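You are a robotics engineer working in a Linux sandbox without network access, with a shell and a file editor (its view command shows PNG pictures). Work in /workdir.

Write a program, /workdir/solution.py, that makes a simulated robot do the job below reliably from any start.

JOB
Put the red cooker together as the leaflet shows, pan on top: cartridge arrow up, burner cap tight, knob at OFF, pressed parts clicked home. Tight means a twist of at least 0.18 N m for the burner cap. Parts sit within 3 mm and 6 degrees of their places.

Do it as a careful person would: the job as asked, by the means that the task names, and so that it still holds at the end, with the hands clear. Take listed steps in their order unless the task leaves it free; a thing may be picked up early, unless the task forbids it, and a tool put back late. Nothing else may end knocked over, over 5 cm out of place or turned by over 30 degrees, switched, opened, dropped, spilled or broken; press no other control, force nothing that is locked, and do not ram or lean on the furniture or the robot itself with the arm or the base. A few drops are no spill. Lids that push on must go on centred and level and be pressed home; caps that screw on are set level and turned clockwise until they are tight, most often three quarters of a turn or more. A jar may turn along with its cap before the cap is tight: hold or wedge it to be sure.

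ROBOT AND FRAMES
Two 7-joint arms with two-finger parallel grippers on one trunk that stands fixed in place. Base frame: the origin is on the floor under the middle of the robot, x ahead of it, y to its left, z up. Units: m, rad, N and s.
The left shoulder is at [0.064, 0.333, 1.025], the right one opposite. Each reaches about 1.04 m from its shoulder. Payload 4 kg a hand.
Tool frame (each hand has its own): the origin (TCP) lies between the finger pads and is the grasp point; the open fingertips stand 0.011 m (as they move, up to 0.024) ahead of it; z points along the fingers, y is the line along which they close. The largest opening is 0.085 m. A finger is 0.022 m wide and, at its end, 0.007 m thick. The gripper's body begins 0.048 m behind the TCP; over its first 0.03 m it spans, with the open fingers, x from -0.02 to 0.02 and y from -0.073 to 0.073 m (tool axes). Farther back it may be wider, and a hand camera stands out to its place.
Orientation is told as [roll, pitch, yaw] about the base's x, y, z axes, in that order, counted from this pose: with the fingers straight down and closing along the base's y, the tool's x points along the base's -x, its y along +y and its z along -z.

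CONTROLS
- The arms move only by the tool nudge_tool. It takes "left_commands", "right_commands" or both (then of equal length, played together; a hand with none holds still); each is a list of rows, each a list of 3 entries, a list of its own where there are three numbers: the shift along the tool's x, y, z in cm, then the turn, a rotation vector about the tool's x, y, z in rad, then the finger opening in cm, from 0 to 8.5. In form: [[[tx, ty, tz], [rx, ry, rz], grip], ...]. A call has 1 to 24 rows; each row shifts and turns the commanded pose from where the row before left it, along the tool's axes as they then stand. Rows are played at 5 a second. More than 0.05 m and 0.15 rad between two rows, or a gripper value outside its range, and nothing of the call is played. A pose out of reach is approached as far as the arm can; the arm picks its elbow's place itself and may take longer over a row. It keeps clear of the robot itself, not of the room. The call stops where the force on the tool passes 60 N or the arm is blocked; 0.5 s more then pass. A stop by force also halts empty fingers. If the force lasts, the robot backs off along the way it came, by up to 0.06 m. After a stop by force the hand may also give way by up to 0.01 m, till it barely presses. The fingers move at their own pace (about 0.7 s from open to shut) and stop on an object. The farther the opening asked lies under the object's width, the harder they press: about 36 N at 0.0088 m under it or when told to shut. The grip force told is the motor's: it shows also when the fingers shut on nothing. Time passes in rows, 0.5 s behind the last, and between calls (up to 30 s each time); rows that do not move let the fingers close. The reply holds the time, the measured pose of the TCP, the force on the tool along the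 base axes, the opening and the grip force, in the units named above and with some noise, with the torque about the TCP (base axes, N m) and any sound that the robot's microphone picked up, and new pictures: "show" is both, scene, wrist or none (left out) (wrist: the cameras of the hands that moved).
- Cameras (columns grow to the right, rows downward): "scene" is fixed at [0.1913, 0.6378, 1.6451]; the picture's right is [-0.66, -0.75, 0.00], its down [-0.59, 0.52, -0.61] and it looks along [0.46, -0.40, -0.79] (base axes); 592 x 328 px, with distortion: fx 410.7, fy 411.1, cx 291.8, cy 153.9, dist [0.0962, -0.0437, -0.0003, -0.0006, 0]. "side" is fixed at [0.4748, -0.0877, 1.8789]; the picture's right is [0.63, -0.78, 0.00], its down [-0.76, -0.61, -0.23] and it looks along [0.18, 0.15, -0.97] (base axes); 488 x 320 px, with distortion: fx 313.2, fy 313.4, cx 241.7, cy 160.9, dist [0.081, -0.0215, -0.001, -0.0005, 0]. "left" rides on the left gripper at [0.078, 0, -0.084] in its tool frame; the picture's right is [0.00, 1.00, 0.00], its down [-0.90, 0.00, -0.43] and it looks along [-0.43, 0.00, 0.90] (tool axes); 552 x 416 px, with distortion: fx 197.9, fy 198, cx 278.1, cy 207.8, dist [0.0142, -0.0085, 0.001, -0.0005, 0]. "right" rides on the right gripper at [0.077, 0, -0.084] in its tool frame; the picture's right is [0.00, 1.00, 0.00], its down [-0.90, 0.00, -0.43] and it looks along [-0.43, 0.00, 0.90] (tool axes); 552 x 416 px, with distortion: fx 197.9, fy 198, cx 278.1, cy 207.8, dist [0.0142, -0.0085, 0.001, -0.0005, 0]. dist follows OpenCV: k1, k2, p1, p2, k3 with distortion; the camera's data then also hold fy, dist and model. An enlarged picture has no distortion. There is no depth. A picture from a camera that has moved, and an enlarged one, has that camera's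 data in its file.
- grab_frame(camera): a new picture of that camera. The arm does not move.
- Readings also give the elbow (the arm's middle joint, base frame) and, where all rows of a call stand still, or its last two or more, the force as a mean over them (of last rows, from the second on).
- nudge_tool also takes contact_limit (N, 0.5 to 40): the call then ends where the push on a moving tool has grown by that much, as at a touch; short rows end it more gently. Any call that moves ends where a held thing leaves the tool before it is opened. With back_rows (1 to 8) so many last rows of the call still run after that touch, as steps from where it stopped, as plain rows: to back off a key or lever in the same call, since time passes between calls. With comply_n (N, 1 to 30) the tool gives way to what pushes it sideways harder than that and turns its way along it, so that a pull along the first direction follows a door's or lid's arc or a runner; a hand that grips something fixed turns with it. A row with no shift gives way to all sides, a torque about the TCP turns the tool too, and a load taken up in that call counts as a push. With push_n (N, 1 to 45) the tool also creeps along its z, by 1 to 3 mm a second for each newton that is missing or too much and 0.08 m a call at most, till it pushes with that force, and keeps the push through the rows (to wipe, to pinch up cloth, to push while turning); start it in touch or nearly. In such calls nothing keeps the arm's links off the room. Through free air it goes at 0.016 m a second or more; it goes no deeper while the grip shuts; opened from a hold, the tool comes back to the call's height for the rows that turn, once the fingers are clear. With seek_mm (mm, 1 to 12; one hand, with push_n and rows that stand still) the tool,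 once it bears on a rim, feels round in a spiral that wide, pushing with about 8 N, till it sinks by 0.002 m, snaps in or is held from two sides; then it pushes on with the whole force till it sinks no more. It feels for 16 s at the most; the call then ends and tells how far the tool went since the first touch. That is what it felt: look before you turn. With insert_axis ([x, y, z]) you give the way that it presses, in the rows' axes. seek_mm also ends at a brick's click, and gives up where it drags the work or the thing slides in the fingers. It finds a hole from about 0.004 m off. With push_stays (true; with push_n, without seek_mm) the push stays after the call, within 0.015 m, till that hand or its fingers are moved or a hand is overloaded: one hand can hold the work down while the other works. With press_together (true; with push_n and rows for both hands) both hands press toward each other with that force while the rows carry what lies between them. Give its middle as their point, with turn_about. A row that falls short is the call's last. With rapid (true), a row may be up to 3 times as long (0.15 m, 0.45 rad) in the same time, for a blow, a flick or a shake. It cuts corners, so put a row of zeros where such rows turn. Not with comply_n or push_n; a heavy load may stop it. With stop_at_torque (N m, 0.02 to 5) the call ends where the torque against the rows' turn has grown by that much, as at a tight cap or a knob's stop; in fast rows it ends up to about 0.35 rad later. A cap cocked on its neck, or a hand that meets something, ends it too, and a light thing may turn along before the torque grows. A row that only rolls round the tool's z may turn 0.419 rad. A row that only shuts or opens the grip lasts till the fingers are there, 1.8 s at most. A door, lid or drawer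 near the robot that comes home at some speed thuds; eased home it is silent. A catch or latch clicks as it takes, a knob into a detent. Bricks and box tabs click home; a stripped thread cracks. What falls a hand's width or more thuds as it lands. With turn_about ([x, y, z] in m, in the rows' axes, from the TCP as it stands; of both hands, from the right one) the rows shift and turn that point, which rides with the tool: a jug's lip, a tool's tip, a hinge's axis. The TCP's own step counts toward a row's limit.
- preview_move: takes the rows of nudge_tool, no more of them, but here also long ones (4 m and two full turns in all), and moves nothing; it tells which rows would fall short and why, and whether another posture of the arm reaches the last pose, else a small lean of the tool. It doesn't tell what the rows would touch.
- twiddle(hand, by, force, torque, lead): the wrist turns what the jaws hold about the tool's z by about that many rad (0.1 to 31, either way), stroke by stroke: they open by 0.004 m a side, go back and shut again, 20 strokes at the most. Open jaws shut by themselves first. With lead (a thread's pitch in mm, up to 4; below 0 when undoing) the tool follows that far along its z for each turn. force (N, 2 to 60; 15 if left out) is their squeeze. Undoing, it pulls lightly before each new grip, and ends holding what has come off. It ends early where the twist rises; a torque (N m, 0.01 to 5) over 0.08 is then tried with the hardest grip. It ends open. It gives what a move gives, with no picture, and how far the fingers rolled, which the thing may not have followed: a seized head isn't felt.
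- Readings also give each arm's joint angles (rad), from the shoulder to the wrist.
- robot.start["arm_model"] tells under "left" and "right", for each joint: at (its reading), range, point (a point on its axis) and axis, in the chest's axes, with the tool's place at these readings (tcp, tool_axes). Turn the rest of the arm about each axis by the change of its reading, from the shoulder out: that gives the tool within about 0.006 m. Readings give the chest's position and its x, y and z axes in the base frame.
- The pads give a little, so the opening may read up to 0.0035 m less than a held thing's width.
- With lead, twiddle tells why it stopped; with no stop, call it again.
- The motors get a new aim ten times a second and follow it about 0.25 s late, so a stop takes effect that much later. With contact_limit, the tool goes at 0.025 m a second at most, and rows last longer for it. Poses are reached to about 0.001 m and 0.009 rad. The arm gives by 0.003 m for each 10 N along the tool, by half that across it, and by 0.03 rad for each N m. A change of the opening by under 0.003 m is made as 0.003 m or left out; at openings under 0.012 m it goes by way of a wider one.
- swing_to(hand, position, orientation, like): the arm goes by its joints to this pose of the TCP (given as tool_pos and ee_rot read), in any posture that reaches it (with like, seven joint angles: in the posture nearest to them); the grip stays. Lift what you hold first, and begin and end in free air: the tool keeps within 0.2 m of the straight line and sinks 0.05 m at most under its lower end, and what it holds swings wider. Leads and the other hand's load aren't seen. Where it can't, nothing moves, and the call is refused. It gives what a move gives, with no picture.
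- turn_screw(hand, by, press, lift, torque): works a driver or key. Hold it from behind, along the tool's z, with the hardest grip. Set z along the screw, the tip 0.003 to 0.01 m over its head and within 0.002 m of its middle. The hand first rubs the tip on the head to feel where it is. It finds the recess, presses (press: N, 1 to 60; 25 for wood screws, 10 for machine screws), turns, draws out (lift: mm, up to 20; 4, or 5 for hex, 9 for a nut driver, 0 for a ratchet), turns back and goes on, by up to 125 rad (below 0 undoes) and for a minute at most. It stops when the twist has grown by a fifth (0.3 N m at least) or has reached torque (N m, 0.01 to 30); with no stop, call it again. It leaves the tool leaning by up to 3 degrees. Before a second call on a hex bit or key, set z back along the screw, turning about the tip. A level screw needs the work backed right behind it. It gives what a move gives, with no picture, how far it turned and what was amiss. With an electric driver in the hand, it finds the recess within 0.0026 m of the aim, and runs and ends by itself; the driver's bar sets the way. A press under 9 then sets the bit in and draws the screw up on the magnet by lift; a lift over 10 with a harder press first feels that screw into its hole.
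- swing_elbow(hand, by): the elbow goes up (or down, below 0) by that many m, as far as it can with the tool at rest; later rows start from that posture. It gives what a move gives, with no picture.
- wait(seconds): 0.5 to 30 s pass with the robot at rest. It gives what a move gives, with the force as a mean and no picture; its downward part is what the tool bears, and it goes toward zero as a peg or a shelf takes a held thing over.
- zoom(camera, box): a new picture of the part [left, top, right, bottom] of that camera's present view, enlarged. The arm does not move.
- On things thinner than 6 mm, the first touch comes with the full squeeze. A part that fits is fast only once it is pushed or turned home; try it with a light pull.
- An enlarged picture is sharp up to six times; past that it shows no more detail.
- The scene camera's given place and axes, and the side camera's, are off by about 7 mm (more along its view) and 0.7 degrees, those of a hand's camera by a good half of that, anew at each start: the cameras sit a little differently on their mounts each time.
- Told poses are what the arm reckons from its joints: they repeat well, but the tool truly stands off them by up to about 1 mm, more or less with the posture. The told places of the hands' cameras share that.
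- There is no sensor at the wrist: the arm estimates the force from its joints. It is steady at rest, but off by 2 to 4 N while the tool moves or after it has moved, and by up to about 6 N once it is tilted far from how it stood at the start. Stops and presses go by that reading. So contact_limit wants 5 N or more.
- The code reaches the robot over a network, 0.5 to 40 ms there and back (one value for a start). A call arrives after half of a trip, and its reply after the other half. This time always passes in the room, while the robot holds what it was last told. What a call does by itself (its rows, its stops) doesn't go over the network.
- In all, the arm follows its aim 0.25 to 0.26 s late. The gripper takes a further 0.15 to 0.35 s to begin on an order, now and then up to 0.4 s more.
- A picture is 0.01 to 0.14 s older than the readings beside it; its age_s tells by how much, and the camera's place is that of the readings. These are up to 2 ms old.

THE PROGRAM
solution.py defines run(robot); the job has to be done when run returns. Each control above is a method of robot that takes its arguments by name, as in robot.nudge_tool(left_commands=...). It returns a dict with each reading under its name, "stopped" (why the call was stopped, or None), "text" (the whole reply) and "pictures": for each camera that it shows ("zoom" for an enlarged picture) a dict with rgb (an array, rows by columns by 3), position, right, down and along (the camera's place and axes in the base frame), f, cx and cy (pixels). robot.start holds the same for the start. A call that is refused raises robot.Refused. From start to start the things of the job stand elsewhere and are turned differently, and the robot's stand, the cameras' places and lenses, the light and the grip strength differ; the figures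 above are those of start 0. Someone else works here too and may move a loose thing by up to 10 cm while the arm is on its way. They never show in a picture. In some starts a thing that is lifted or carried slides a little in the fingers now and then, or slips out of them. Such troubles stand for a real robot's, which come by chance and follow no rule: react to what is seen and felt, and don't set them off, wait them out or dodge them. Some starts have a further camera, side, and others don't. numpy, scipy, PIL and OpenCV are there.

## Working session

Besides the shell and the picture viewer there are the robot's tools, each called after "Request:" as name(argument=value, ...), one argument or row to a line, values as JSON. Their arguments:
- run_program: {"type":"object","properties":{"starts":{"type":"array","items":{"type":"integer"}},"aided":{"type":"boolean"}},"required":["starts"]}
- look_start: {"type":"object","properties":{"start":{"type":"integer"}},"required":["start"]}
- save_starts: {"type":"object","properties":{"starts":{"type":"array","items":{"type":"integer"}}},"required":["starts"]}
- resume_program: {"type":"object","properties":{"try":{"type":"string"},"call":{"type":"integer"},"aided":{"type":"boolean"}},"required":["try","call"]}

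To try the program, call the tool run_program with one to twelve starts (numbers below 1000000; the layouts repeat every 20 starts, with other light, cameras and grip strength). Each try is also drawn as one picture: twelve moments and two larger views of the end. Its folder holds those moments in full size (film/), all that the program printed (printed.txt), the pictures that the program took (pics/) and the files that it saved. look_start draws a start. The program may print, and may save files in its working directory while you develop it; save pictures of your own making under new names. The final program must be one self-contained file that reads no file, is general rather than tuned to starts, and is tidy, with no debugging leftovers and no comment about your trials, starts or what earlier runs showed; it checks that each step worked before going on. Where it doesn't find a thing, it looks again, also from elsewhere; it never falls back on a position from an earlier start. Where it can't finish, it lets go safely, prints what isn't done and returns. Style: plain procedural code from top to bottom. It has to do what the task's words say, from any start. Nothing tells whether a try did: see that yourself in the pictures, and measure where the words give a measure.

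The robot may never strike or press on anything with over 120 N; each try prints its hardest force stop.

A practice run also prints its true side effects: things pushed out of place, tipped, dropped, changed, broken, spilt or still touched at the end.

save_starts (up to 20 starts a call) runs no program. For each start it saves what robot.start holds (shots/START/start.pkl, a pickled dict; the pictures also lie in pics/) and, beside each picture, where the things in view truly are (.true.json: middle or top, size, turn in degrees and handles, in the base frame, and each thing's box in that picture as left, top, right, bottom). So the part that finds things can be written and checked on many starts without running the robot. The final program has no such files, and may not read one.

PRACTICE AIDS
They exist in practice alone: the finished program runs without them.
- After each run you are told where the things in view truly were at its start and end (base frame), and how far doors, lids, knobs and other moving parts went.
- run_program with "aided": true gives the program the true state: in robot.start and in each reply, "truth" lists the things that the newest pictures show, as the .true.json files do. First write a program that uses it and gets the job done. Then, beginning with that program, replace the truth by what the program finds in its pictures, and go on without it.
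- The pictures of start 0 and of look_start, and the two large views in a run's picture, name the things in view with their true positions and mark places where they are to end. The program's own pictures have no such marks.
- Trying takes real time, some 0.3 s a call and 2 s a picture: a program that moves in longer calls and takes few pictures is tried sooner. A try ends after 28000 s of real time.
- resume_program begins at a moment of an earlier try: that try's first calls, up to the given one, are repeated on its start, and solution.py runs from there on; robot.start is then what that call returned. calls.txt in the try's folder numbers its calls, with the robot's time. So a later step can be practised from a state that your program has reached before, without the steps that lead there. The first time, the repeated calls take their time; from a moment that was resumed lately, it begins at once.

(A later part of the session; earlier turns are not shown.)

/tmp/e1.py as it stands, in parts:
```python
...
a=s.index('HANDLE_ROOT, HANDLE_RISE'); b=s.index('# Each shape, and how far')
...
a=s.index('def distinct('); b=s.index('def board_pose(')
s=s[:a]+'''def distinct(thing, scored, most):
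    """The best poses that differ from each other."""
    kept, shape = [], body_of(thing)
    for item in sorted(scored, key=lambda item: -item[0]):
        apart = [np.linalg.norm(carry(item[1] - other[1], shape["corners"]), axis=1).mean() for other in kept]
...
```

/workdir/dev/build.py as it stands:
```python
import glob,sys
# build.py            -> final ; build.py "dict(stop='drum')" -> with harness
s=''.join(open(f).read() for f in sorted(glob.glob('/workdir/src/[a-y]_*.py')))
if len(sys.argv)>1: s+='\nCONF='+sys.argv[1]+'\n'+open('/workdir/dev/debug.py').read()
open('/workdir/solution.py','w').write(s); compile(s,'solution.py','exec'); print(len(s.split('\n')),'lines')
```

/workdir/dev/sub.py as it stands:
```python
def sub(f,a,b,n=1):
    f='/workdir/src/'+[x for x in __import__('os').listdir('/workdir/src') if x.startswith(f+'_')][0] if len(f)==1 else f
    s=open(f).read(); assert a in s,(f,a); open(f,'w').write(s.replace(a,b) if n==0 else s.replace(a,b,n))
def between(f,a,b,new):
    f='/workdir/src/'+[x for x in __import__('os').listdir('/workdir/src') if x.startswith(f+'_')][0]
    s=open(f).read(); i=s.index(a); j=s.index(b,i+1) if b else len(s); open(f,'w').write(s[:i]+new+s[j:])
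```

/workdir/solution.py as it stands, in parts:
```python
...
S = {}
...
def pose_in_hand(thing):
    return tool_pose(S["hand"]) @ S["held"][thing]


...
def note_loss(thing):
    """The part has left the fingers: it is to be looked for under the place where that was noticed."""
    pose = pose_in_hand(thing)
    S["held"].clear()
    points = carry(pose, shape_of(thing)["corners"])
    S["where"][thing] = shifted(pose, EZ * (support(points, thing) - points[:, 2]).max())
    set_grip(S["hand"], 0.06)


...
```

Request:
run_program(
  starts=[348,349,350,351,352,353,354,355,356,357,358,359],
)

```text
start 348: the program ran to its end; ended at 1080 s after 605 calls; force stops 0; side effects: none; picture: runs/042_start348/film.png
truly, at the start (base frame, m): red cooker case middle [0.685, 0.125, 0.794], turned -90.0 degrees; burner drum middle [0.622, 0.568, 0.765], turned 28.0 degrees; square drip plate middle [0.777, 0.51, 0.759], turned 92.0 degrees; pan prong middle [0.815, 0.336, 0.777], turned -90.0 degrees; pan prong middle [0.77, 0.336, 0.777], turned -90.0 degrees; pan prong middle [0.725, 0.336, 0.777], turned -90.0 degrees; pan prong middle [0.68, 0.336, 0.777], turned -90.0 degrees; short orange cartridge middle [0.599, -0.133, 0.786], turned 180.0 degrees; cartridge hood middle [0.76, -0.115, 0.783], turned 90.0 degrees; little custard pan middle [0.743, -0.299, 0.801], turned -171.0 degrees; spark pin middle [0.542, 0.309, 0.758], turned -87.0 degrees; burner cap middle [0.637, 0.411, 0.76], turned 179.0 degrees; pointer knob middle [0.594, 0.328, 0.766], turned -106.0 degrees; lever grip middle [0.48, 0.136, 0.748], turned -78.0 degrees; cooker board middle [0.685, 0.13, 0.763], turned -90.0 degrees
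truly, at the end (base frame, m): red cooker case middle [0.685, 0.125, 0.794], turned -90.0 degrees; burner drum middle [0.685, 0.18, 0.811], turned -107.0 degrees; square drip plate middle [0.685, 0.179, 0.809], turned 0.0 degrees; pan prong middle [0.637, 0.226, 0.83], turned 135.0 degrees; pan prong middle [0.733, 0.227, 0.83], turned 45.0 degrees; pan prong middle [0.637, 0.132, 0.83], turned -135.0 degrees; pan prong middle [0.732, 0.132, 0.83], turned -45.0 degrees; short orange cartridge middle [0.704, 0.03, 0.8], turned 90.0 degrees; cartridge hood middle [0.703, 0.03, 0.823], turned -90.0 degrees; little custard pan middle [0.666, 0.232, 0.899], turned 111.0 degrees; spark pin middle [0.648, 0.18, 0.812], turned 27.0 degrees; burner cap middle [0.685, 0.18, 0.832], turned -176.0 degrees; pointer knob middle [0.608, 0.008, 0.828], turned -89.0 degrees; lever grip middle [0.606, 0.06, 0.826], turned 97.0 degrees
The cooker is put together.

start 349: the program ran to its end; ended at 1153 s after 623 calls; force stops 0; side effects: none; picture: runs/042_start349/film.png
truly, at the start (base frame, m): red cooker case middle [0.677, 0.125, 0.794], turned -89.0 degrees; burner drum middle [0.554, 0.6, 0.761], turned 3.0 degrees; square drip plate middle [0.733, 0.491, 0.759], turned -89.0 degrees; pan prong middle [0.804, 0.338, 0.777], turned -89.0 degrees; pan prong middle [0.759, 0.337, 0.777], turned -89.0 degrees; pan prong middle [0.714, 0.336, 0.777], turned -89.0 degrees; pan prong middle [0.669, 0.336, 0.777], turned -89.0 degrees; short orange cartridge middle [0.595, -0.134, 0.786], turned -179.0 degrees; cartridge hood middle [0.755, -0.114, 0.783], turned 91.0 degrees; little custard pan middle [0.766, -0.315, 0.801], turned -158.0 degrees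; spark pin middle [0.69, 0.337, 0.758], turned 151.0 degrees; burner cap middle [0.511, 0.458, 0.76], turned -105.0 degrees; pointer knob middle [0.581, 0.392, 0.766], turned 47.0 degrees; lever grip middle [0.558, 0.338, 0.761], turned 71.0 degrees; cooker board middle [0.677, 0.13, 0.763], turned -89.0 degrees
truly, at the end (base frame, m): red cooker case middle [0.677, 0.125, 0.794], turned -89.0 degrees; burner drum middle [0.677, 0.18, 0.811], turned -57.0 degrees; square drip plate middle [0.676, 0.181, 0.809], turned 91.0 degrees; pan prong middle [0.628, 0.227, 0.83], turned 136.0 degrees; pan prong middle [0.723, 0.229, 0.83], turned 46.0 degrees; pan prong middle [0.629, 0.133, 0.83], turned -134.0 degrees; pan prong middle [0.724, 0.134, 0.83], turned -45.0 degrees; short orange cartridge middle [0.697, 0.03, 0.8], turned 91.0 degrees; cartridge hood middle [0.696, 0.031, 0.823], turned -90.0 degrees; little custard pan middle [0.658, 0.23, 0.899], turned 111.0 degrees; spark pin middle [0.64, 0.179, 0.812], turned -55.0 degrees; burner cap middle [0.677, 0.18, 0.832], turned -94.0 degrees; pointer knob middle [0.602, 0.007, 0.828], turned -89.0 degrees; lever grip middle [0.599, 0.059, 0.826], turned 20.0 degrees
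The cooker is put together.

start 350: the program ran to its end; ended at 1097 s after 591 calls; force stops 0; side effects: none; picture: runs/042_start350/film.png
truly, at the start (base frame, m): red cooker case middle [0.682, 0.115, 0.794], turned -91.0 degrees; burner drum middle [0.54, 0.531, 0.765], turned -176.0 degrees; square drip plate middle [0.772, 0.493, 0.759], turned 159.0 degrees; pan prong middle [0.815, 0.324, 0.777], turned -91.0 degrees; pan prong middle [0.77, 0.325, 0.777], turned -91.0 degrees; pan prong middle [0.725, 0.326, 0.777], turned -91.0 degrees; pan prong middle [0.68, 0.326, 0.777], turned -91.0 degrees; short orange cartridge middle [0.593, -0.141, 0.786], turned 179.0 degrees; cartridge hood middle [0.754, -0.126, 0.783], turned 89.0 degrees; little custard pan middle [0.698, -0.302, 0.801], turned 178.0 degrees; spark pin middle [0.576, 0.321, 0.758], turned 162.0 degrees; burner cap middle [0.559, 0.455, 0.76], turned 164.0 degrees; pointer knob middle [0.621, 0.368, 0.766], turned 179.0 degrees; lever grip middle [0.528, 0.292, 0.761], turned -108.0 degrees; cooker board middle [0.682, 0.12, 0.763], turned -91.0 degrees
truly, at the end (base frame, m): red cooker case middle [0.682, 0.115, 0.794], turned -91.0 degrees; burner drum middle [0.683, 0.17, 0.811], turned 74.0 degrees; square drip plate middle [0.683, 0.17, 0.809], turned 179.0 degrees; pan prong middle [0.636, 0.218, 0.83], turned 134.0 degrees; pan prong middle [0.731, 0.217, 0.83], turned 44.0 degrees; pan prong middle [0.635, 0.123, 0.83], turned -136.0 degrees; pan prong middle [0.729, 0.123, 0.83], turned -46.0 degrees; short orange cartridge middle [0.7, 0.02, 0.8], turned 89.0 degrees; cartridge hood middle [0.699, 0.02, 0.823], turned -91.0 degrees;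 little custard pan middle [0.664, 0.221, 0.899], turned 109.0 degrees; spark pin middle [0.646, 0.17, 0.812], turned -125.0 degrees; burner cap middle [0.683, 0.17, 0.832], turned 156.0 degrees; pointer knob middle [0.604, -0.001, 0.828], turned -91.0 degrees; lever grip middle [0.602, 0.051, 0.826], turned 85.0 degrees
The cooker is put together.

start 351: the program ran to its end; ended at 1033 s after 581 calls; force stops 0; side effects: none; picture: runs/042_start351/film.png
truly, at the start (base frame, m): red cooker case middle [0.682, 0.073, 0.794], turned -89.0 degrees; burner drum middle [0.578, 0.556, 0.76], turned 89.0 degrees; square drip plate middle [0.716, 0.48, 0.759], turned -92.0 degrees; pan prong middle [0.81, 0.285, 0.777], turned -89.0 degrees; pan prong middle [0.765, 0.285, 0.777], turned -89.0 degrees; pan prong middle [0.72, 0.284, 0.777], turned -89.0 degrees; pan prong middle [0.675, 0.284, 0.777], turned -89.0 degrees; short orange cartridge middle [0.599, -0.186, 0.786], turned -179.0 degrees; cartridge hood middle [0.783, -0.168, 0.783], turned 84.0 degrees; little custard pan middle [0.655, -0.391, 0.801], turned -90.0 degrees; spark pin middle [0.519, 0.102, 0.758], turned 147.0 degrees; burner cap middle [0.569, 0.412, 0.76], turned -89.0 degrees; pointer knob middle [0.53, 0.276, 0.766], turned -43.0 degrees; lever grip middle [0.494, 0.209, 0.749], turned 20.0 degrees; cooker board middle [0.682, 0.078, 0.763], turned -89.0 degrees
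truly, at the end (base frame, m): red cooker case middle [0.683, 0.073, 0.794], turned -90.0 degrees; burner drum middle [0.682, 0.128, 0.811], turned 67.0 degrees; square drip plate middle [0.683, 0.127, 0.809], turned -90.0 degrees; pan prong middle [0.635, 0.174, 0.83], turned 136.0 degrees; pan prong middle [0.73, 0.175, 0.83], turned 45.0 degrees; pan prong middle [0.636, 0.08, 0.83], turned -135.0 degrees; pan prong middle [0.731, 0.08, 0.83], turned -45.0 degrees; short orange cartridge middle [0.702, -0.022, 0.8], turned 90.0 degrees; cartridge hood middle [0.701, -0.022, 0.823], turned -90.0 degrees; little custard pan middle [0.665, 0.177, 0.899], turned 110.0 degrees; spark pin middle [0.646, 0.127, 0.812], turned -125.0 degrees; burner cap middle [0.683, 0.128, 0.832], turned -49.0 degrees; pointer knob middle [0.607, -0.045, 0.828], turned -89.0 degrees; lever grip middle [0.604, 0.007, 0.826], turned 81.0 degrees
The cooker is put together.

start 352: the program ran to its end; ended at 1184 s after 658 calls; force stops 0; side effects: none; picture: runs/042_start352/film.png
truly, at the start (base frame, m): red cooker case middle [0.695, 0.085, 0.794], turned -90.0 degrees; burner drum middle [0.541, 0.539, 0.765], turned -87.0 degrees; square drip plate middle [0.741, 0.495, 0.759], turned -8.0 degrees; pan prong middle [0.826, 0.295, 0.777], turned -90.0 degrees; pan prong middle [0.781, 0.295, 0.777], turned -90.0 degrees; pan prong middle [0.736, 0.296, 0.777], turned -90.0 degrees; pan prong middle [0.691, 0.296, 0.777], turned -90.0 degrees; short orange cartridge middle [0.608, -0.172, 0.786], turned 180.0 degrees; cartridge hood middle [0.768, -0.156, 0.783], turned 90.0 degrees; little custard pan middle [0.652, -0.365, 0.801], turned -147.0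 degrees; spark pin middle [0.504, 0.098, 0.746], turned -20.0 degrees; burner cap middle [0.558, 0.457, 0.76], turned -34.0 degrees; pointer knob middle [0.495, 0.325, 0.756], turned -87.0 degrees; lever grip middle [0.851, 0.303, 0.761], turned 161.0 degrees; cooker board middle [0.695, 0.09, 0.763], turned -90.0 degrees
truly, at the end (base frame, m): red cooker case middle [0.695, 0.085, 0.794], turned -90.0 degrees; burner drum middle [0.696, 0.14, 0.811], turned -116.0 degrees; square drip plate middle [0.696, 0.139, 0.809], turned 0.0 degrees; pan prong middle [0.649, 0.187, 0.83], turned 135.0 degrees; pan prong middle [0.744, 0.186, 0.83], turned 45.0 degrees; pan prong middle [0.648, 0.092, 0.83], turned -136.0 degrees; pan prong middle [0.743, 0.091, 0.83], turned -46.0 degrees; short orange cartridge middle [0.714, -0.01, 0.8], turned 90.0 degrees; cartridge hood middle [0.713, -0.009, 0.823], turned -91.0 degrees; little custard pan middle [0.678, 0.19, 0.899], turned 109.0 degrees; spark pin middle [0.659, 0.14, 0.812], turned -116.0 degrees; burner cap middle [0.696, 0.14, 0.832], turned -48.0 degrees; pointer knob middle [0.617, -0.032, 0.828], turned -90.0 degrees; lever grip middle [0.616, 0.02, 0.826], turned 101.0 degrees
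The cooker is put together.

start 353: the program ran to its end; ended at 1081 s after 598 calls; force stops 0; side effects: none; picture: runs/042_start353/film.png
truly, at the start (base frame, m): red cooker case middle [0.676, 0.073, 0.794], turned -90.0 degrees; burner drum middle [0.59, 0.5, 0.765], turned 3.0 degrees; square drip plate middle [0.738, 0.437, 0.759], turned -90.0 degrees; pan prong middle [0.807, 0.283, 0.777], turned -90.0 degrees; pan prong middle [0.762, 0.283, 0.777], turned -90.0 degrees; pan prong middle [0.717, 0.283, 0.777], turned -90.0 degrees; pan prong middle [0.672, 0.284, 0.777], turned -90.0 degrees; short orange cartridge middle [0.589, -0.184, 0.786], turned 180.0 degrees; cartridge hood middle [0.75, -0.168, 0.783], turned 90.0 degrees; little custard pan middle [0.751, -0.397, 0.801], turned -93.0 degrees; spark pin middle [0.514, 0.102, 0.758], turned 59.0 degrees; burner cap middle [0.509, 0.42, 0.759], turned 106.0 degrees; pointer knob middle [0.552, 0.338, 0.766], turned -40.0 degrees; lever grip middle [0.573, 0.252, 0.761], turned -93.0 degrees; cooker board middle [0.676, 0.078, 0.763], turned -90.0 degrees
truly, at the end (base frame, m): red cooker case middle [0.676, 0.073, 0.794], turned -90.0 degrees; burner drum middle [0.676, 0.127, 0.811], turned -45.0 degrees; square drip plate middle [0.676, 0.127, 0.809], turned -180.0 degrees; pan prong middle [0.629, 0.174, 0.83], turned 134.0 degrees; pan prong middle [0.724, 0.175, 0.83], turned 45.0 degrees; pan prong middle [0.629, 0.08, 0.83], turned -135.0 degrees; pan prong middle [0.724, 0.08, 0.83], turned -45.0 degrees; short orange cartridge middle [0.694, -0.022, 0.8], turned 90.0 degrees; cartridge hood middle [0.694, -0.023, 0.823], turned -90.0 degrees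; little custard pan middle [0.658, 0.178, 0.899], turned 109.0 degrees; spark pin middle [0.639, 0.128, 0.812], turned -147.0 degrees; burner cap middle [0.676, 0.128, 0.832], turned -156.0 degrees; pointer knob middle [0.599, -0.044, 0.828], turned -90.0 degrees; lever grip middle [0.597, 0.008, 0.826], turned -128.0 degrees
The cooker is put together.

start 354: the program ran to its end; ended at 1161 s after 641 calls; force stops 0; side effects: none; picture: runs/042_start354/film.png
truly, at the start (base frame, m): red cooker case middle [0.685, 0.075, 0.794], turned -90.0 degrees; burner drum middle [0.561, 0.501, 0.765], turned -123.0 degrees; square drip plate middle [0.728, 0.487, 0.759], turned -167.0 degrees; pan prong middle [0.815, 0.286, 0.777], turned -90.0 degrees; pan prong middle [0.77, 0.286, 0.777], turned -90.0 degrees; pan prong middle [0.725, 0.286, 0.777], turned -90.0 degrees; pan prong middle [0.68, 0.286, 0.777], turned -90.0 degrees; short orange cartridge middle [0.599, -0.183, 0.786], turned 180.0 degrees; cartridge hood middle [0.76, -0.165, 0.783], turned 90.0 degrees; little custard pan middle [0.693, -0.412, 0.783], turned 171.0 degrees; spark pin middle [0.502, 0.206, 0.746], turned 171.0 degrees; burner cap middle [0.575, 0.415, 0.76], turned -90.0 degrees; pointer knob middle [0.507, 0.334, 0.76], turned 101.0 degrees; lever grip middle [0.497, -0.008, 0.749], turned 178.0 degrees; cooker board middle [0.685, 0.08, 0.763], turned -90.0 degrees
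truly, at the end (base frame, m): red cooker case middle [0.685, 0.075, 0.794], turned -90.0 degrees; burner drum middle [0.686, 0.13, 0.811], turned -165.0 degrees; square drip plate middle [0.685, 0.13, 0.809], turned -90.0 degrees; pan prong middle [0.637, 0.177, 0.83], turned 135.0 degrees; pan prong middle [0.732, 0.178, 0.83], turned 46.0 degrees; pan prong middle [0.637, 0.082, 0.83], turned -134.0 degrees; pan prong middle [0.732, 0.084, 0.83], turned -44.0 degrees; short orange cartridge middle [0.703, -0.02, 0.8], turned 90.0 degrees; cartridge hood middle [0.705, -0.019, 0.823], turned -90.0 degrees; little custard pan middle [0.668, 0.181, 0.899], turned 108.0 degrees; spark pin middle [0.649, 0.13, 0.812], turned -34.0 degrees; burner cap middle [0.685, 0.13, 0.832], turned -94.0 degrees; pointer knob middle [0.608, -0.042, 0.828], turned -90.0 degrees; lever grip middle [0.606, 0.01, 0.826], turned 97.0 degrees
The cooker is put together.

start 355: the program ran to its end; ended at 1139 s after 626 calls; force stops 0; side effects: none; picture: runs/042_start355/film.png
truly, at the start (base frame, m): red cooker case middle [0.688, 0.099, 0.794], turned -91.0 degrees; burner drum middle [0.619, 0.518, 0.765], turned -7.0 degrees; square drip plate middle [0.78, 0.486, 0.759], turned 2.0 degrees; pan prong middle [0.821, 0.308, 0.777], turned -91.0 degrees; pan prong middle [0.776, 0.309, 0.777], turned -91.0 degrees; pan prong middle [0.731, 0.309, 0.777], turned -91.0 degrees; pan prong middle [0.686, 0.31, 0.777], turned -91.0 degrees; short orange cartridge middle [0.6, -0.157, 0.786], turned 179.0 degrees; cartridge hood middle [0.76, -0.142, 0.783], turned 89.0 degrees; little custard pan middle [0.728, -0.41, 0.779], turned -70.0 degrees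; spark pin middle [0.659, 0.284, 0.758], turned -127.0 degrees; burner cap middle [0.55, 0.44, 0.76], turned 104.0 degrees; pointer knob middle [0.601, 0.288, 0.766], turned 135.0 degrees; lever grip middle [0.51, 0.035, 0.749], turned 3.0 degrees; cooker board middle [0.689, 0.104, 0.763], turned -91.0 degrees
truly, at the end (base frame, m): red cooker case middle [0.689, 0.099, 0.794], turned -91.0 degrees; burner drum middle [0.69, 0.153, 0.811], turned 1.0 degrees; square drip plate middle [0.688, 0.153, 0.809], turned 89.0 degrees; pan prong middle [0.641, 0.201, 0.83], turned 134.0 degrees; pan prong middle [0.736, 0.201, 0.83], turned 44.0 degrees; pan prong middle [0.64, 0.106, 0.83], turned -135.0 degrees; pan prong middle [0.734, 0.104, 0.83], turned -46.0 degrees; short orange cartridge middle [0.705, 0.003, 0.8], turned 89.0 degrees; cartridge hood middle [0.704, 0.004, 0.823], turned -91.0 degrees; little custard pan middle [0.671, 0.204, 0.899], turned 109.0 degrees; spark pin middle [0.653, 0.154, 0.812], turned 106.0 degrees; burner cap middle [0.689, 0.154, 0.832], turned -116.0 degrees; pointer knob middle [0.61, -0.017, 0.828], turned -91.0 degrees; lever grip middle [0.609, 0.035, 0.826], turned -82.0 degrees
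The cooker is put together.

start 356: the program ran to its end; ended at 1010 s after 541 calls; force stops 0; side effects: none; picture: runs/042_start356/film.png
truly, at the start (base frame, m): red cooker case middle [0.688, 0.164, 0.794], turned -92.0 degrees; burner drum middle [0.527, 0.616, 0.762], turned -34.0 degrees; square drip plate middle [0.785, 0.605, 0.759], turned 154.0 degrees; pan prong middle [0.825, 0.371, 0.777], turned -92.0 degrees; pan prong middle [0.78, 0.373, 0.777], turned -92.0 degrees; pan prong middle [0.735, 0.374, 0.777], turned -92.0 degrees; pan prong middle [0.69, 0.375, 0.777], turned -92.0 degrees; short orange cartridge middle [0.595, -0.09, 0.786], turned 178.0 degrees; cartridge hood middle [0.74, -0.068, 0.783], turned -85.0 degrees; little custard pan middle [0.769, -0.327, 0.779], turned 9.0 degrees; spark pin middle [0.526, 0.172, 0.758], turned 15.0 degrees; burner cap middle [0.61, 0.531, 0.76], turned 101.0 degrees; pointer knob middle [0.555, 0.362, 0.766], turned -142.0 degrees; lever grip middle [0.489, 0.338, 0.749], turned -98.0 degrees
truly, at the end (base frame, m): red cooker case middle [0.688, 0.164, 0.794], turned -92.0 degrees; burner drum middle [0.69, 0.219, 0.811], turned 178.0 degrees; square drip plate middle [0.69, 0.218, 0.809], turned 179.0 degrees; pan prong middle [0.644, 0.266, 0.83], turned 134.0 degrees; pan prong middle [0.738, 0.264, 0.83], turned 43.0 degrees; pan prong middle [0.642, 0.172, 0.83], turned -136.0 degrees; pan prong middle [0.737, 0.17, 0.83], turned -47.0 degrees; short orange cartridge middle [0.703, 0.069, 0.8], turned 88.0 degrees; cartridge hood middle [0.704, 0.07, 0.823], turned -92.0 degrees; little custard pan middle [0.673, 0.271, 0.899], turned 108.0 degrees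; spark pin middle [0.653, 0.221, 0.812], turned -127.0 degrees; burner cap middle [0.69, 0.219, 0.832], turned 117.0 degrees; pointer knob middle [0.608, 0.05, 0.828], turned -92.0 degrees; lever grip middle [0.607, 0.102, 0.826], turned -53.0 degrees
The cooker is put together.

start 357: the program ran to its end; ended at 969 s after 528 calls; force stops 0; side effects: none; picture: runs/042_start357/film.png
truly, at the start (base frame, m): red cooker case middle [0.696, 0.038, 0.794], turned -90.0 degrees; burner drum middle [0.579, 0.496, 0.765], turned 119.0 degrees; square drip plate middle [0.77, 0.444, 0.759], turned 21.0 degrees; pan prong middle [0.826, 0.249, 0.777], turned -90.0 degrees; pan prong middle [0.781, 0.249, 0.777], turned -90.0 degrees; pan prong middle [0.736, 0.249, 0.777], turned -90.0 degrees; pan prong middle [0.691, 0.249, 0.777], turned -90.0 degrees; short orange cartridge middle [0.611, -0.22, 0.786], turned 180.0 degrees; cartridge hood middle [0.742, -0.219, 0.783], turned 83.0 degrees; little custard pan middle [0.701, -0.395, 0.801], turned 16.0 degrees; spark pin middle [0.623, 0.283, 0.758], turned -146.0 degrees; burner cap middle [0.57, 0.36, 0.76], turned -105.0 degrees; pointer knob middle [0.518, 0.235, 0.76], turned 153.0 degrees; lever grip middle [0.656, 0.294, 0.761], turned -171.0 degrees; cooker board middle [0.696, 0.043, 0.763], turned -90.0 degrees
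truly, at the end (base frame, m): red cooker case middle [0.697, 0.038, 0.794], turned -90.0 degrees; burner drum middle [0.697, 0.093, 0.811], turned -157.0 degrees; square drip plate middle [0.697, 0.093, 0.809], turned 0.0 degrees; pan prong middle [0.65, 0.139, 0.83], turned 135.0 degrees; pan prong middle [0.745, 0.14, 0.83], turned 45.0 degrees; pan prong middle [0.651, 0.045, 0.83], turned -135.0 degrees; pan prong middle [0.745, 0.045, 0.83], turned -45.0 degrees; short orange cartridge middle [0.714, -0.057, 0.8], turned 90.0 degrees; cartridge hood middle [0.715, -0.056, 0.823], turned -90.0 degrees; little custard pan middle [0.678, 0.143, 0.899], turned 110.0 degrees; spark pin middle [0.66, 0.093, 0.812], turned -124.0 degrees; burner cap middle [0.697, 0.093, 0.832], turned -159.0 degrees; pointer knob middle [0.619, -0.079, 0.828], turned -91.0 degrees; lever grip middle [0.617, -0.027, 0.826], turned -107.0 degrees
The cooker is put together.

start 358: the program ran to its end; ended at 1060 s after 582 calls; force stops 0; side effects: none; picture: runs/042_start358/film.png
truly, at the start (base frame, m): red cooker case middle [0.672, 0.046, 0.794], turned -91.0 degrees; burner drum middle [0.599, 0.465, 0.765], turned -10.0 degrees; square drip plate middle [0.778, 0.498, 0.759], turned -7.0 degrees; pan prong middle [0.806, 0.254, 0.777], turned -91.0 degrees; pan prong middle [0.761, 0.255, 0.777], turned -91.0 degrees; pan prong middle [0.716, 0.256, 0.777], turned -91.0 degrees; pan prong middle [0.671, 0.257, 0.777], turned -91.0 degrees; short orange cartridge middle [0.581, -0.21, 0.786], turned 179.0 degrees; cartridge hood middle [0.742, -0.196, 0.783], turned 89.0 degrees; little custard pan middle [0.796, -0.401, 0.801], turned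 -1.0 degrees; spark pin middle [0.561, 0.251, 0.758], turned 158.0 degrees; burner cap middle [0.508, 0.373, 0.759], turned -80.0 degrees; pointer knob middle [0.602, 0.293, 0.766], turned 62.0 degrees; lever grip middle [0.487, 0.204, 0.749], turned -167.0 degrees; cooker board middle [0.672, 0.051, 0.763], turned -91.0 degrees; spoon rest middle [0.18, 1.015, 0.774], turned 4.0 degrees
truly, at the end (base frame, m): red cooker case middle [0.672, 0.046, 0.794], turned -91.0 degrees; burner drum middle [0.672, 0.1, 0.811], turned -76.0 degrees; square drip plate middle [0.674, 0.1, 0.809], turned -1.0 degrees; pan prong middle [0.627, 0.148, 0.83], turned 134.0 degrees; pan prong middle [0.722, 0.147, 0.83], turned 44.0 degrees; pan prong middle [0.626, 0.054, 0.83], turned -136.0 degrees; pan prong middle [0.721, 0.052, 0.83], turned -46.0 degrees; short orange cartridge middle [0.687, -0.05, 0.8], turned 89.0 degrees; cartridge hood middle [0.688, -0.049, 0.823], turned -91.0 degrees; little custard pan middle [0.656, 0.153, 0.899], turned 109.0 degrees; spark pin middle [0.636, 0.101, 0.812], turned -148.0 degrees; burner cap middle [0.672, 0.101, 0.832], turned 21.0 degrees; pointer knob middle [0.593, -0.07, 0.828], turned -91.0 degrees; lever grip middle [0.591, -0.018, 0.826], turned -145.0 degrees
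The cooker is put together.

start 359: the program ran to its end; ended at 1087 s after 598 calls; force stops 0; side effects: none; picture: runs/042_start359/film.png
truly, at the start (base frame, m): red cooker case middle [0.685, 0.125, 0.794], turned -90.0 degrees; burner drum middle [0.542, 0.598, 0.763], turned -38.0 degrees; square drip plate middle [0.747, 0.522, 0.759], turned 72.0 degrees; pan prong middle [0.815, 0.336, 0.777], turned -90.0 degrees; pan prong middle [0.77, 0.336, 0.777], turned -90.0 degrees; pan prong middle [0.725, 0.336, 0.777], turned -90.0 degrees; pan prong middle [0.68, 0.336, 0.777], turned -90.0 degrees; short orange cartridge middle [0.599, -0.133, 0.786], turned 180.0 degrees; cartridge hood middle [0.76, -0.115, 0.783], turned 90.0 degrees; little custard pan middle [0.757, -0.339, 0.795], turned 117.0 degrees; spark pin middle [0.502, 0.051, 0.746], turned -155.0 degrees; burner cap middle [0.569, 0.499, 0.76], turned -125.0 degrees; pointer knob middle [0.502, 0.377, 0.759], turned 55.0 degrees; lever grip middle [0.637, 0.318, 0.761], turned 125.0 degrees; cooker board middle [0.685, 0.13, 0.763], turned -90.0 degrees
truly, at the end (base frame, m): red cooker case middle [0.685, 0.125, 0.794], turned -90.0 degrees; burner drum middle [0.685, 0.18, 0.811], turned -132.0 degrees; square drip plate middle [0.685, 0.18, 0.809], turned 90.0 degrees; pan prong middle [0.637, 0.227, 0.83], turned 135.0 degrees; pan prong middle [0.733, 0.228, 0.83], turned 45.0 degrees; pan prong middle [0.639, 0.133, 0.83], turned -135.0 degrees; pan prong middle [0.733, 0.133, 0.83], turned -45.0 degrees; short orange cartridge middle [0.705, 0.03, 0.8], turned 90.0 degrees; cartridge hood middle [0.704, 0.031, 0.823], turned -91.0 degrees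; little custard pan middle [0.667, 0.23, 0.899], turned 110.0 degrees; spark pin middle [0.649, 0.18, 0.812], turned -57.0 degrees; burner cap middle [0.685, 0.18, 0.832], turned -156.0 degrees; pointer knob middle [0.608, 0.008, 0.828], turned -90.0 degrees; lever grip middle [0.606, 0.06, 0.826], turned -138.0 degrees
The cooker is put together.
```

```bash
cd /workdir; cmp solution.py runs/042_start348/solution.py && echo same; cp -r src /tmp/src_042; cp solution.py /tmp/solution_042.py; ls runs/042_start348; cat runs/042_start348/printed.txt | head; head -5 runs/042_start348/calls.txt; for d in runs/042_*; do echo $d $(grep -c twiddle $d/calls.txt) $(ls $d/pics/*.png | wc -l) $(ls $d/film | wc -l); done; ls runs/042_start348/pics | head -6; ls runs/042_start348/pics | tail -4; ls runs/042_start348/film
```

```text
same
calls.txt
film
film.png
pics
printed.txt
solution.py
The cooker is put together.
1 10.4 s swing_to
2 16.9 s swing_to
3 16.9 s zoom
4 17.0 s zoom
5 17.0 s zoom
runs/042_start348 13 208 12
runs/042_start349 13 205 12
runs/042_start350 13 196 12
runs/042_start351 13 196 12
runs/042_start352 13 231 12
runs/042_start353 13 201 12
runs/042_start354 13 216 12
runs/042_start355 13 209 12
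runs/042_start356 13 186 12
runs/042_start357 13 186 12
runs/042_start358 13 196 12
runs/042_start359 13 203 12
000_left.json
000_left.png
000_right.json
000_right.png
000_scene.json
000_scene.png
651_zoom.json
651_zoom.png
652_zoom.json
652_zoom.png
00_0s.png
01_32s.png
02_110s.png
03_147s.png
04_187s.png
05_245s.png
06_346s.png
07_438s.png
08_543s.png
09_669s.png
10_919s.png
11_1080s.png
```

```bash
cd /workdir
cat runs/042_start348/pics/651_zoom.json | head -c 600; echo; cat > dev/endviews.py <<'E'
# endviews.py run : per try, the last picture of the seated cartridge and the last picture of all
import sys,glob,json,numpy as np,cv2
from PIL import Image
rows=[]
for d in sorted(glob.glob(f'/workdir/runs/{sys.argv[1]}_*')):
    fs=sorted(glob.glob(d+'/pics/*_zoom.png')); best=None
    for f in fs[len(fs)//2:]:
        im=np.array(Image.open(f).convert('RGB')); h=cv2.cvtColor(im,cv2.COLOR_RGB2HSV)
        o=((h[...,0]>7)&(h[...,0]<17)&(h[...,1]>170)&(h[...,2]>120))
        H,W=o.shape
        if o[H//3:2*H//3,W//3:2*W//3].mean()>0.25: best=im
    pair=[cv2.resize(x,(240,180),interpolation=cv2.INTER_AREA) for x in (best if best is not None else im*0,im)]
    cv2.putText(pair[0],d[-3:],(4,20),0,0.6,(255,255,0),2); rows.append(np.hstack(pair))
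while len(rows)%3: rows.append(rows[0]*0)
Image.fromarray(np.vstack([np.hstack(rows[k:k+3]) for k in range(0,len(rows),3)])).save('/tmp/a.png')
E
python3 dev/endviews.py 042
```

```text
{"position": [0.5064, 0.1384, 1.119], "right": [-0.4978, 0.8674, 0.0021], "down": [0.6617, 0.3783, 0.6473], "along": [0.5606, 0.3236, -0.7622], "f": 422.0, "cx": 307.5, "cy": 195.7, "age_s": 0.124}
```

View /tmp/a.png

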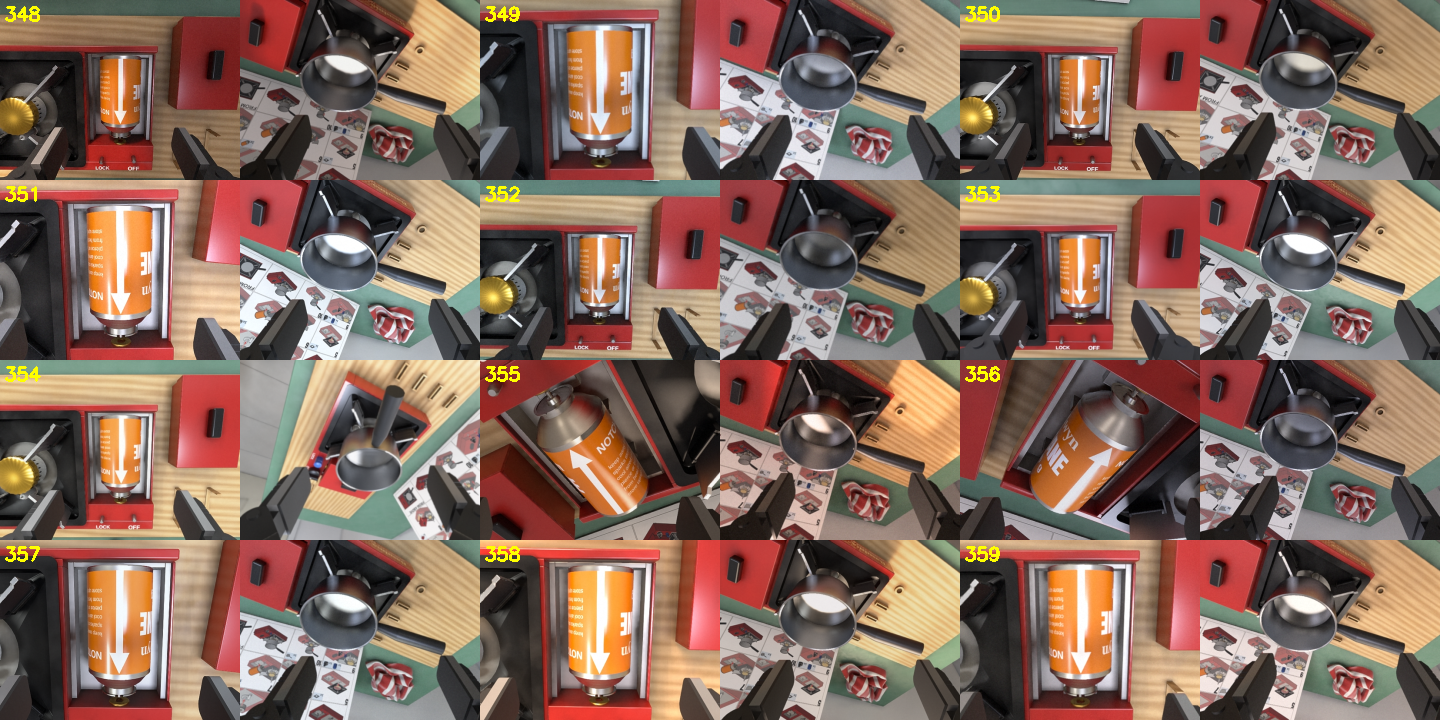

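```bash
cd /workdir; cat src/a_geom.py src/c_cam.py src/g_cal.py; grep -n "^def \|^#\|\"\"\"" src/d_shape.py src/f_fit.py | cut -d: -f3- | cut -c1-140
```

```text
"""Put the small gas cooker together as its leaflet shows."""
import contextlib
import functools
import itertools

import cv2
import numpy as np
from scipy.spatial import ConvexHull, cKDTree
from scipy.spatial.transform import Rotation

MM = 0.001
DEG = np.pi / 180
EX, EY, EZ = np.eye(3)
STILL = np.eye(4)
HANDS = ("left", "right")
FINGERS_DOWN = np.diag([-1.0, 1.0, -1.0])


# ---------------------------------------------------------------- poses

def unit(v):
    v = np.asarray(v, float)
    return v / (np.linalg.norm(v, axis=-1, keepdims=True) + 1e-12)


def wrap(angle):
    return (angle + np.pi) % (2 * np.pi) - np.pi


def turn(vector):
    return Rotation.from_rotvec(np.asarray(vector, float)).as_matrix()


def turn_vector(matrix):
    return Rotation.from_matrix(matrix[:3, :3]).as_rotvec()


def frame(position=(0, 0, 0), axes=None):
    pose = np.eye(4)
    pose[:3, 3] = position
    if axes is not None:
        pose[:3, :3] = axes
    return pose


def spin(angle):
    return frame(axes=turn(EZ * angle))


def inverse(pose):
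    return frame(-pose[:3, :3].T @ pose[:3, 3], pose[:3, :3].T)


def carry(pose, points):
    return np.asarray(points) @ pose[:3, :3].T + pose[:3, 3]


def shifted(pose, shift):
    return frame(pose[:3, 3] + shift, pose[:3, :3])


def swing(a, b):
    """The shortest rotation that takes direction a to direction b."""
    axis = np.cross(a, b)
    if np.linalg.norm(axis) < 1e-9:
        return np.eye(3) if np.dot(a, b) > 0 else turn(np.pi * unit(np.cross(a, [0.6, 0.8, 0.1])))
    return turn(unit(axis) * np.arctan2(np.linalg.norm(axis), np.dot(a, b)))


def angle_between(a, b):
    return np.arctan2(np.linalg.norm(np.cross(a, b)), np.dot(a, b))


def heading(angle):
    return np.array([np.cos(angle), np.sin(angle), 0.0])


def bearing(v):
    return np.arctan2(v[1], v[0])


# ---------------------------------------------------------------- hand cameras

def told_camera(picture):
    axes = np.array([picture["right"], picture["down"], picture["along"]]).T
    return frame(picture["position"], Rotation.from_matrix(axes).as_matrix())


def begin(robot):
    S.clear()
    S.update(robot=robot, read=dict(robot.start), grip={}, mount={}, lens={}, cast={},
             where={}, seated={}, cooker=MODELS["case"], fast={}, held={}, hand="right", clicks=0)
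    for hand in HANDS:
        picture = robot.start["pictures"][hand]
        S["grip"][hand], S["cast"][hand] = 0.085, (0, 0)
        S["mount"][hand] = inverse(tool_pose(hand)) @ told_camera(picture)
        S["lens"][hand] = {key: picture[key] for key in ("f", "cx", "cy")}
        S["lens"][hand]["size"] = np.array(picture["rgb"].shape[1::-1])


def camera_pose(view):
    return view["tool"] @ S["mount"][view["hand"]]


def project(view, points):
    local = carry(inverse(camera_pose(view)), points)
    return view["f"] * local[..., :2] / np.maximum(local[..., 2:], 1e-3) + view["centre"]


def look(hand, points):
    """An enlarged picture that just holds the points."""
    lens = S["lens"][hand]
    local = carry(inverse(tool_pose(hand) @ S["mount"][hand]), np.reshape(points, (-1, 3)))
    pixels = lens["f"] * local[:, :2] / np.maximum(local[:, 2:], 0.01) + [lens["cx"], lens["cy"]]
    low, high = np.clip(pixels.min(0), 0, lens["size"]), np.clip(pixels.max(0), 0, lens["size"])
    half = lens["size"] / 2 * np.clip(((high - low) / lens["size"]).max(), 1 / 6, 0.9)
    middle = np.clip((low + high) / 2, half, lens["size"] - half)
    box = [int(round(value)) for value in (*(middle - half), *(middle + half))]
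    picture = S["robot"].zoom(camera=hand, box=box)["pictures"]["zoom"]
    return {"hand": hand, "rgb": picture["rgb"], "f": picture["f"], "centre": np.array([picture["cx"], picture["cy"]]),
            "opening": opening(hand), "tool": tool_pose(hand),
            "loads": [(shape_of(thing), tool_pose(hand) @ held) for thing, held in S["held"].items()]}


def ball(centre, radius):
    return np.asarray(centre) + radius * np.vstack([np.eye(3), -np.eye(3)])


def looking_pose(hand, target, distance, slant, azimuth, twist):
    """Tool pose whose camera sees the target from `azimuth`, `slant` off the vertical."""
    mount = S["mount"][hand]
    sight = -(np.cos(slant) * EZ + np.sin(slant) * heading(azimuth))
    axes = tool_axes(np.zeros(3), twist)
    axes = swing(axes @ mount[:3, 2], sight) @ axes
    return frame(np.asarray(target) - distance * sight - axes @ mount[:3, 3], axes)


# ---------------------------------------------------------------- where the hand cameras really sit

def pad_views(hand):
    return [look(hand, carry(tool_pose(hand), ball((0, side * 46 * MM, -8 * MM), 0.03))) for side in (1, -1)]


def mount_from_pads(hand, pads):
    """Shift the camera's mount so that the finger pads show where they are."""
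    shape, tool = hand_in(pads[0])
    shifts = grid(*[np.arange(-12, 13, 1.5) * MM] * 3)
    scores = sum(scan(view, shape, [tool], shifts, 1.2 * MM)[0] for view in pads)
    fits = [fit(shape, shifted(tool, shifts[k]), pads, (3, 3, 3, 0.5, 0.5, 0.5), reaches=(3, 1.5, 1.5))
            for k in np.argsort(-scores)[:10]]
    seen, _ = max(fits, key=lambda found: found[1])
    S["mount"][hand] = inverse(seen) @ tool @ S["mount"][hand]


def tune_mount(hand, pads, views, case):
    """Fit the camera's mount and the case's pose together, on the pads and on several views of the case."""
    leeway = np.r_[[3 * MM] * 3, [0.7 * DEG] * 3, [5 * MM] * 3, [0.05 * DEG] * 2, DEG,
                   np.tile([0.4 * MM] * 3 + [0.1 * DEG] * 3, len(views))]
    state = np.zeros(len(leeway))
    for reach in (6, 4, 3, 2, 1.5):
        measures, slopes = [], []
        for k, view in enumerate(views + pads):
            tool, own = view["tool"], slice(12 + 6 * k, 18 + 6 * k)
            if k < len(views):
                measure = measure_edges(view, MODELS["case"], nudged(case, state[own], tool[:3, 3], np.eye(3)), (), reach * MM)
            else:
                measure = measure_edges(view, *hand_in(view), (), 1.5 * MM)
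            if measure:
                slope = np.zeros((len(measure["ways"]), len(leeway)))
                slope[:, :6] = -leverage(measure, tool[:3, 3], tool[:3, :3])
                if k < len(views):
                    slope[:, 6:12] = leverage(measure, case[:3, 3], np.eye(3))
                    slope[:, own] = leverage(measure, tool[:3, 3], np.eye(3))
                measures.append(measure)
                slopes.append(slope)
        change = solve_edges(measures, slopes, leeway, state, reach * MM)
        state += change
        S["mount"][hand] = frame(change[:3], turn(change[3:6])) @ S["mount"][hand]
        case = nudged(case, change[6:12], case[:3, 3], np.eye(3))
    return case


def note_cast(hand, views):
    """The camera's colour cast, from the wood of the board."""
    red, blue = np.concatenate([np.reshape(tints(view["rgb"]), (2, -1)) for view in views], axis=1)
    wood = np.hypot(red - 0.22, blue + 0.32) < 0.17
    if wood.mean() > 0.03:
        S["cast"][hand] = (np.median(red[wood]) - 0.22, np.median(blue[wood]) + 0.32)
    for view in views:
        view.pop("colours", None)
# ---------------------------------------------------------------- shapes (mm)
# A shape is a list of pieces: convex solids, edge lines, cones whose outline shows, and spots of known colour.
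def solid(corners):
def line(*points):
def loop(*points):
def circle(radius, z, sides=48):
def rings(*profile):
def outline(*profile):
def painted(colour, lines):
def turned(*profile):
def block(xs, ys, zs):
def oblong(xs, ys, z):
def sheet_metal(points, half):
def placed(shape, pose):
def at(shape, position=(0, 0, 0), rotation=(0, 0, 0)):
def round_about(shape, count, first=0):
def surface_points(corners, spacing):
def model(shape, spacing):
    """Turn a shape into what fitting and clearance checks need, in metres."""
def spot_normals(shape):
def cloud(shape):
def finger_tip(width):
    """How far the finger tips stand ahead of the TCP at an opening."""
def hand_model(millimetres, whole):
    """The fingers and palm at an opening; the whole hand has its wrist and camera too."""
# ---------------------------------------------------------------- fitting shapes to pictures
def hand_in(view):
def hidden(points, eye, shape, pose):
    """Which points the shape hides from the eye."""
def edge_points(shape, pose, eye):
    """Points and tangents of the shape's lines and of its cones' outlines as seen from the eye."""
def in_sight(view, shape, points, others):
    """Which of a shape's points lie in the picture, hidden neither by the other things nor by the hand and its load."""
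def facing_edges(view, shape, pose):
    """The edge points that face the camera, and their normals in the picture."""
def facing_spots(view, shape, pose):
def sample(image, pixels):
def shades(view):
def tints(rgb):
def ramp(values, none, full):
def as_bytes(maps):
def colours(view):
    """How well each pixel goes with each of the named colours."""
def look_up(maps, layers, pixels):
    """Values (0 to 1) of stacked byte maps at the nearest pixels, and zero outside the picture."""
def edges_across(view, pixels, normals, reach):
    """Offsets and strengths (0 to 1) of the best few picture edges along each normal."""
def measure_edges(view, shape, pose, others, reach):
    """Edge candidates in metres across each model edge, and the direction in which each is measured."""
def leverage(measure, middle, axes):
    """How the measured edges move as the thing shifts along the axes and turns about them."""
def nudged(pose, change, middle, axes):
def solve_edges(measures, slopes, leeway, prior, reach):
    """The change of the unknowns that brings most model edges onto picture edges."""
def edge_hits(measure):
    """How clearly (0 to 1) a picture edge lies on each model edge."""
def evidence(shape, pose, views, others):
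    """Above zero if the views show the shape's edges, below zero if they ought to and do not."""
def likeness(shape, poses, views, others):
    """How well the views show the shape's edges and colours at the poses, from 0 to 1."""
def fit(shape, pose, views, slack, others=(), reaches=(6, 3, 1.5), axes=np.eye(3), anchor=None, pivot=None):
    """Refine a pose on the views' edges. `slack` gives its leeway from `anchor` along and about `axes` at `pivot` (mm, degrees).
    """
def edge_maps(view, tolerance):
    """For eight directions, how strong an edge lies within `tolerance` pixels of each pixel."""
def scan(view, shape, poses, shifts, tolerance):
    """A rough likeness for each of the poses moved by each of the shifts."""
def grid(*steps):
```

```bash
cd /workdir; python3 - <<'E'
import ast,re
s=open('solution.py').read(); t=ast.parse(s)
names=[n.name for n in t.body if isinstance(n,ast.FunctionDef)]
for n in t.body:
    if isinstance(n,ast.Assign):
        for x in ast.walk(n.targets[0]):
            if isinstance(x,ast.Name) and isinstance(x.ctx,ast.Store): names.append(x.id)
print('unused',[n for n in names if len(re.findall(r'\b'+n+r'\b',s))<2])
print('dups',[n for n in set(names) if names.count(n)>1])
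E
grep -n "open(\|pickle\|truth\|print(\|import " solution.py; python3 -m pyflakes solution.py 2>&1 | head -5
```

```text
unused ['run']
dups []
2:import contextlib
3:import functools
4:import itertools
6:import cv2
7:import numpy as np
8:from scipy.spatial import ConvexHull, cKDTree
9:from scipy.spatial.transform import Rotation
1949:        print("A call was refused:", refusal)
1955:    print("Not done: " + ", ".join(missing) if missing else "The cooker is put together.")
python3.13: No module named pyflakes
```

```bash
cd /workdir; python3 - <<'E'
exec(open('/workdir/dev/sub.py').read())
sub('l','''    pose = pose_in_hand(thing)
    S["held"].clear()
    points''','''    print(f"The {thing} has left the fingers; looking for it.")
    pose = pose_in_hand(thing)
    S["held"].clear()
    points''')
E
python3 dev/build.py; awk 'length>130' solution.py; diff /tmp/solution_042.py solution.py; python3 -c "import solution; print('imports')"; rm -rf __pycache__; cp -r src /tmp/src_043; df -h /workdir | tail -1
```

```text
1957 lines
1661a1662
>     print(f"The {thing} has left the fingers; looking for it.")
imports
/dev/vda        252G   11G   71G  14% /
```

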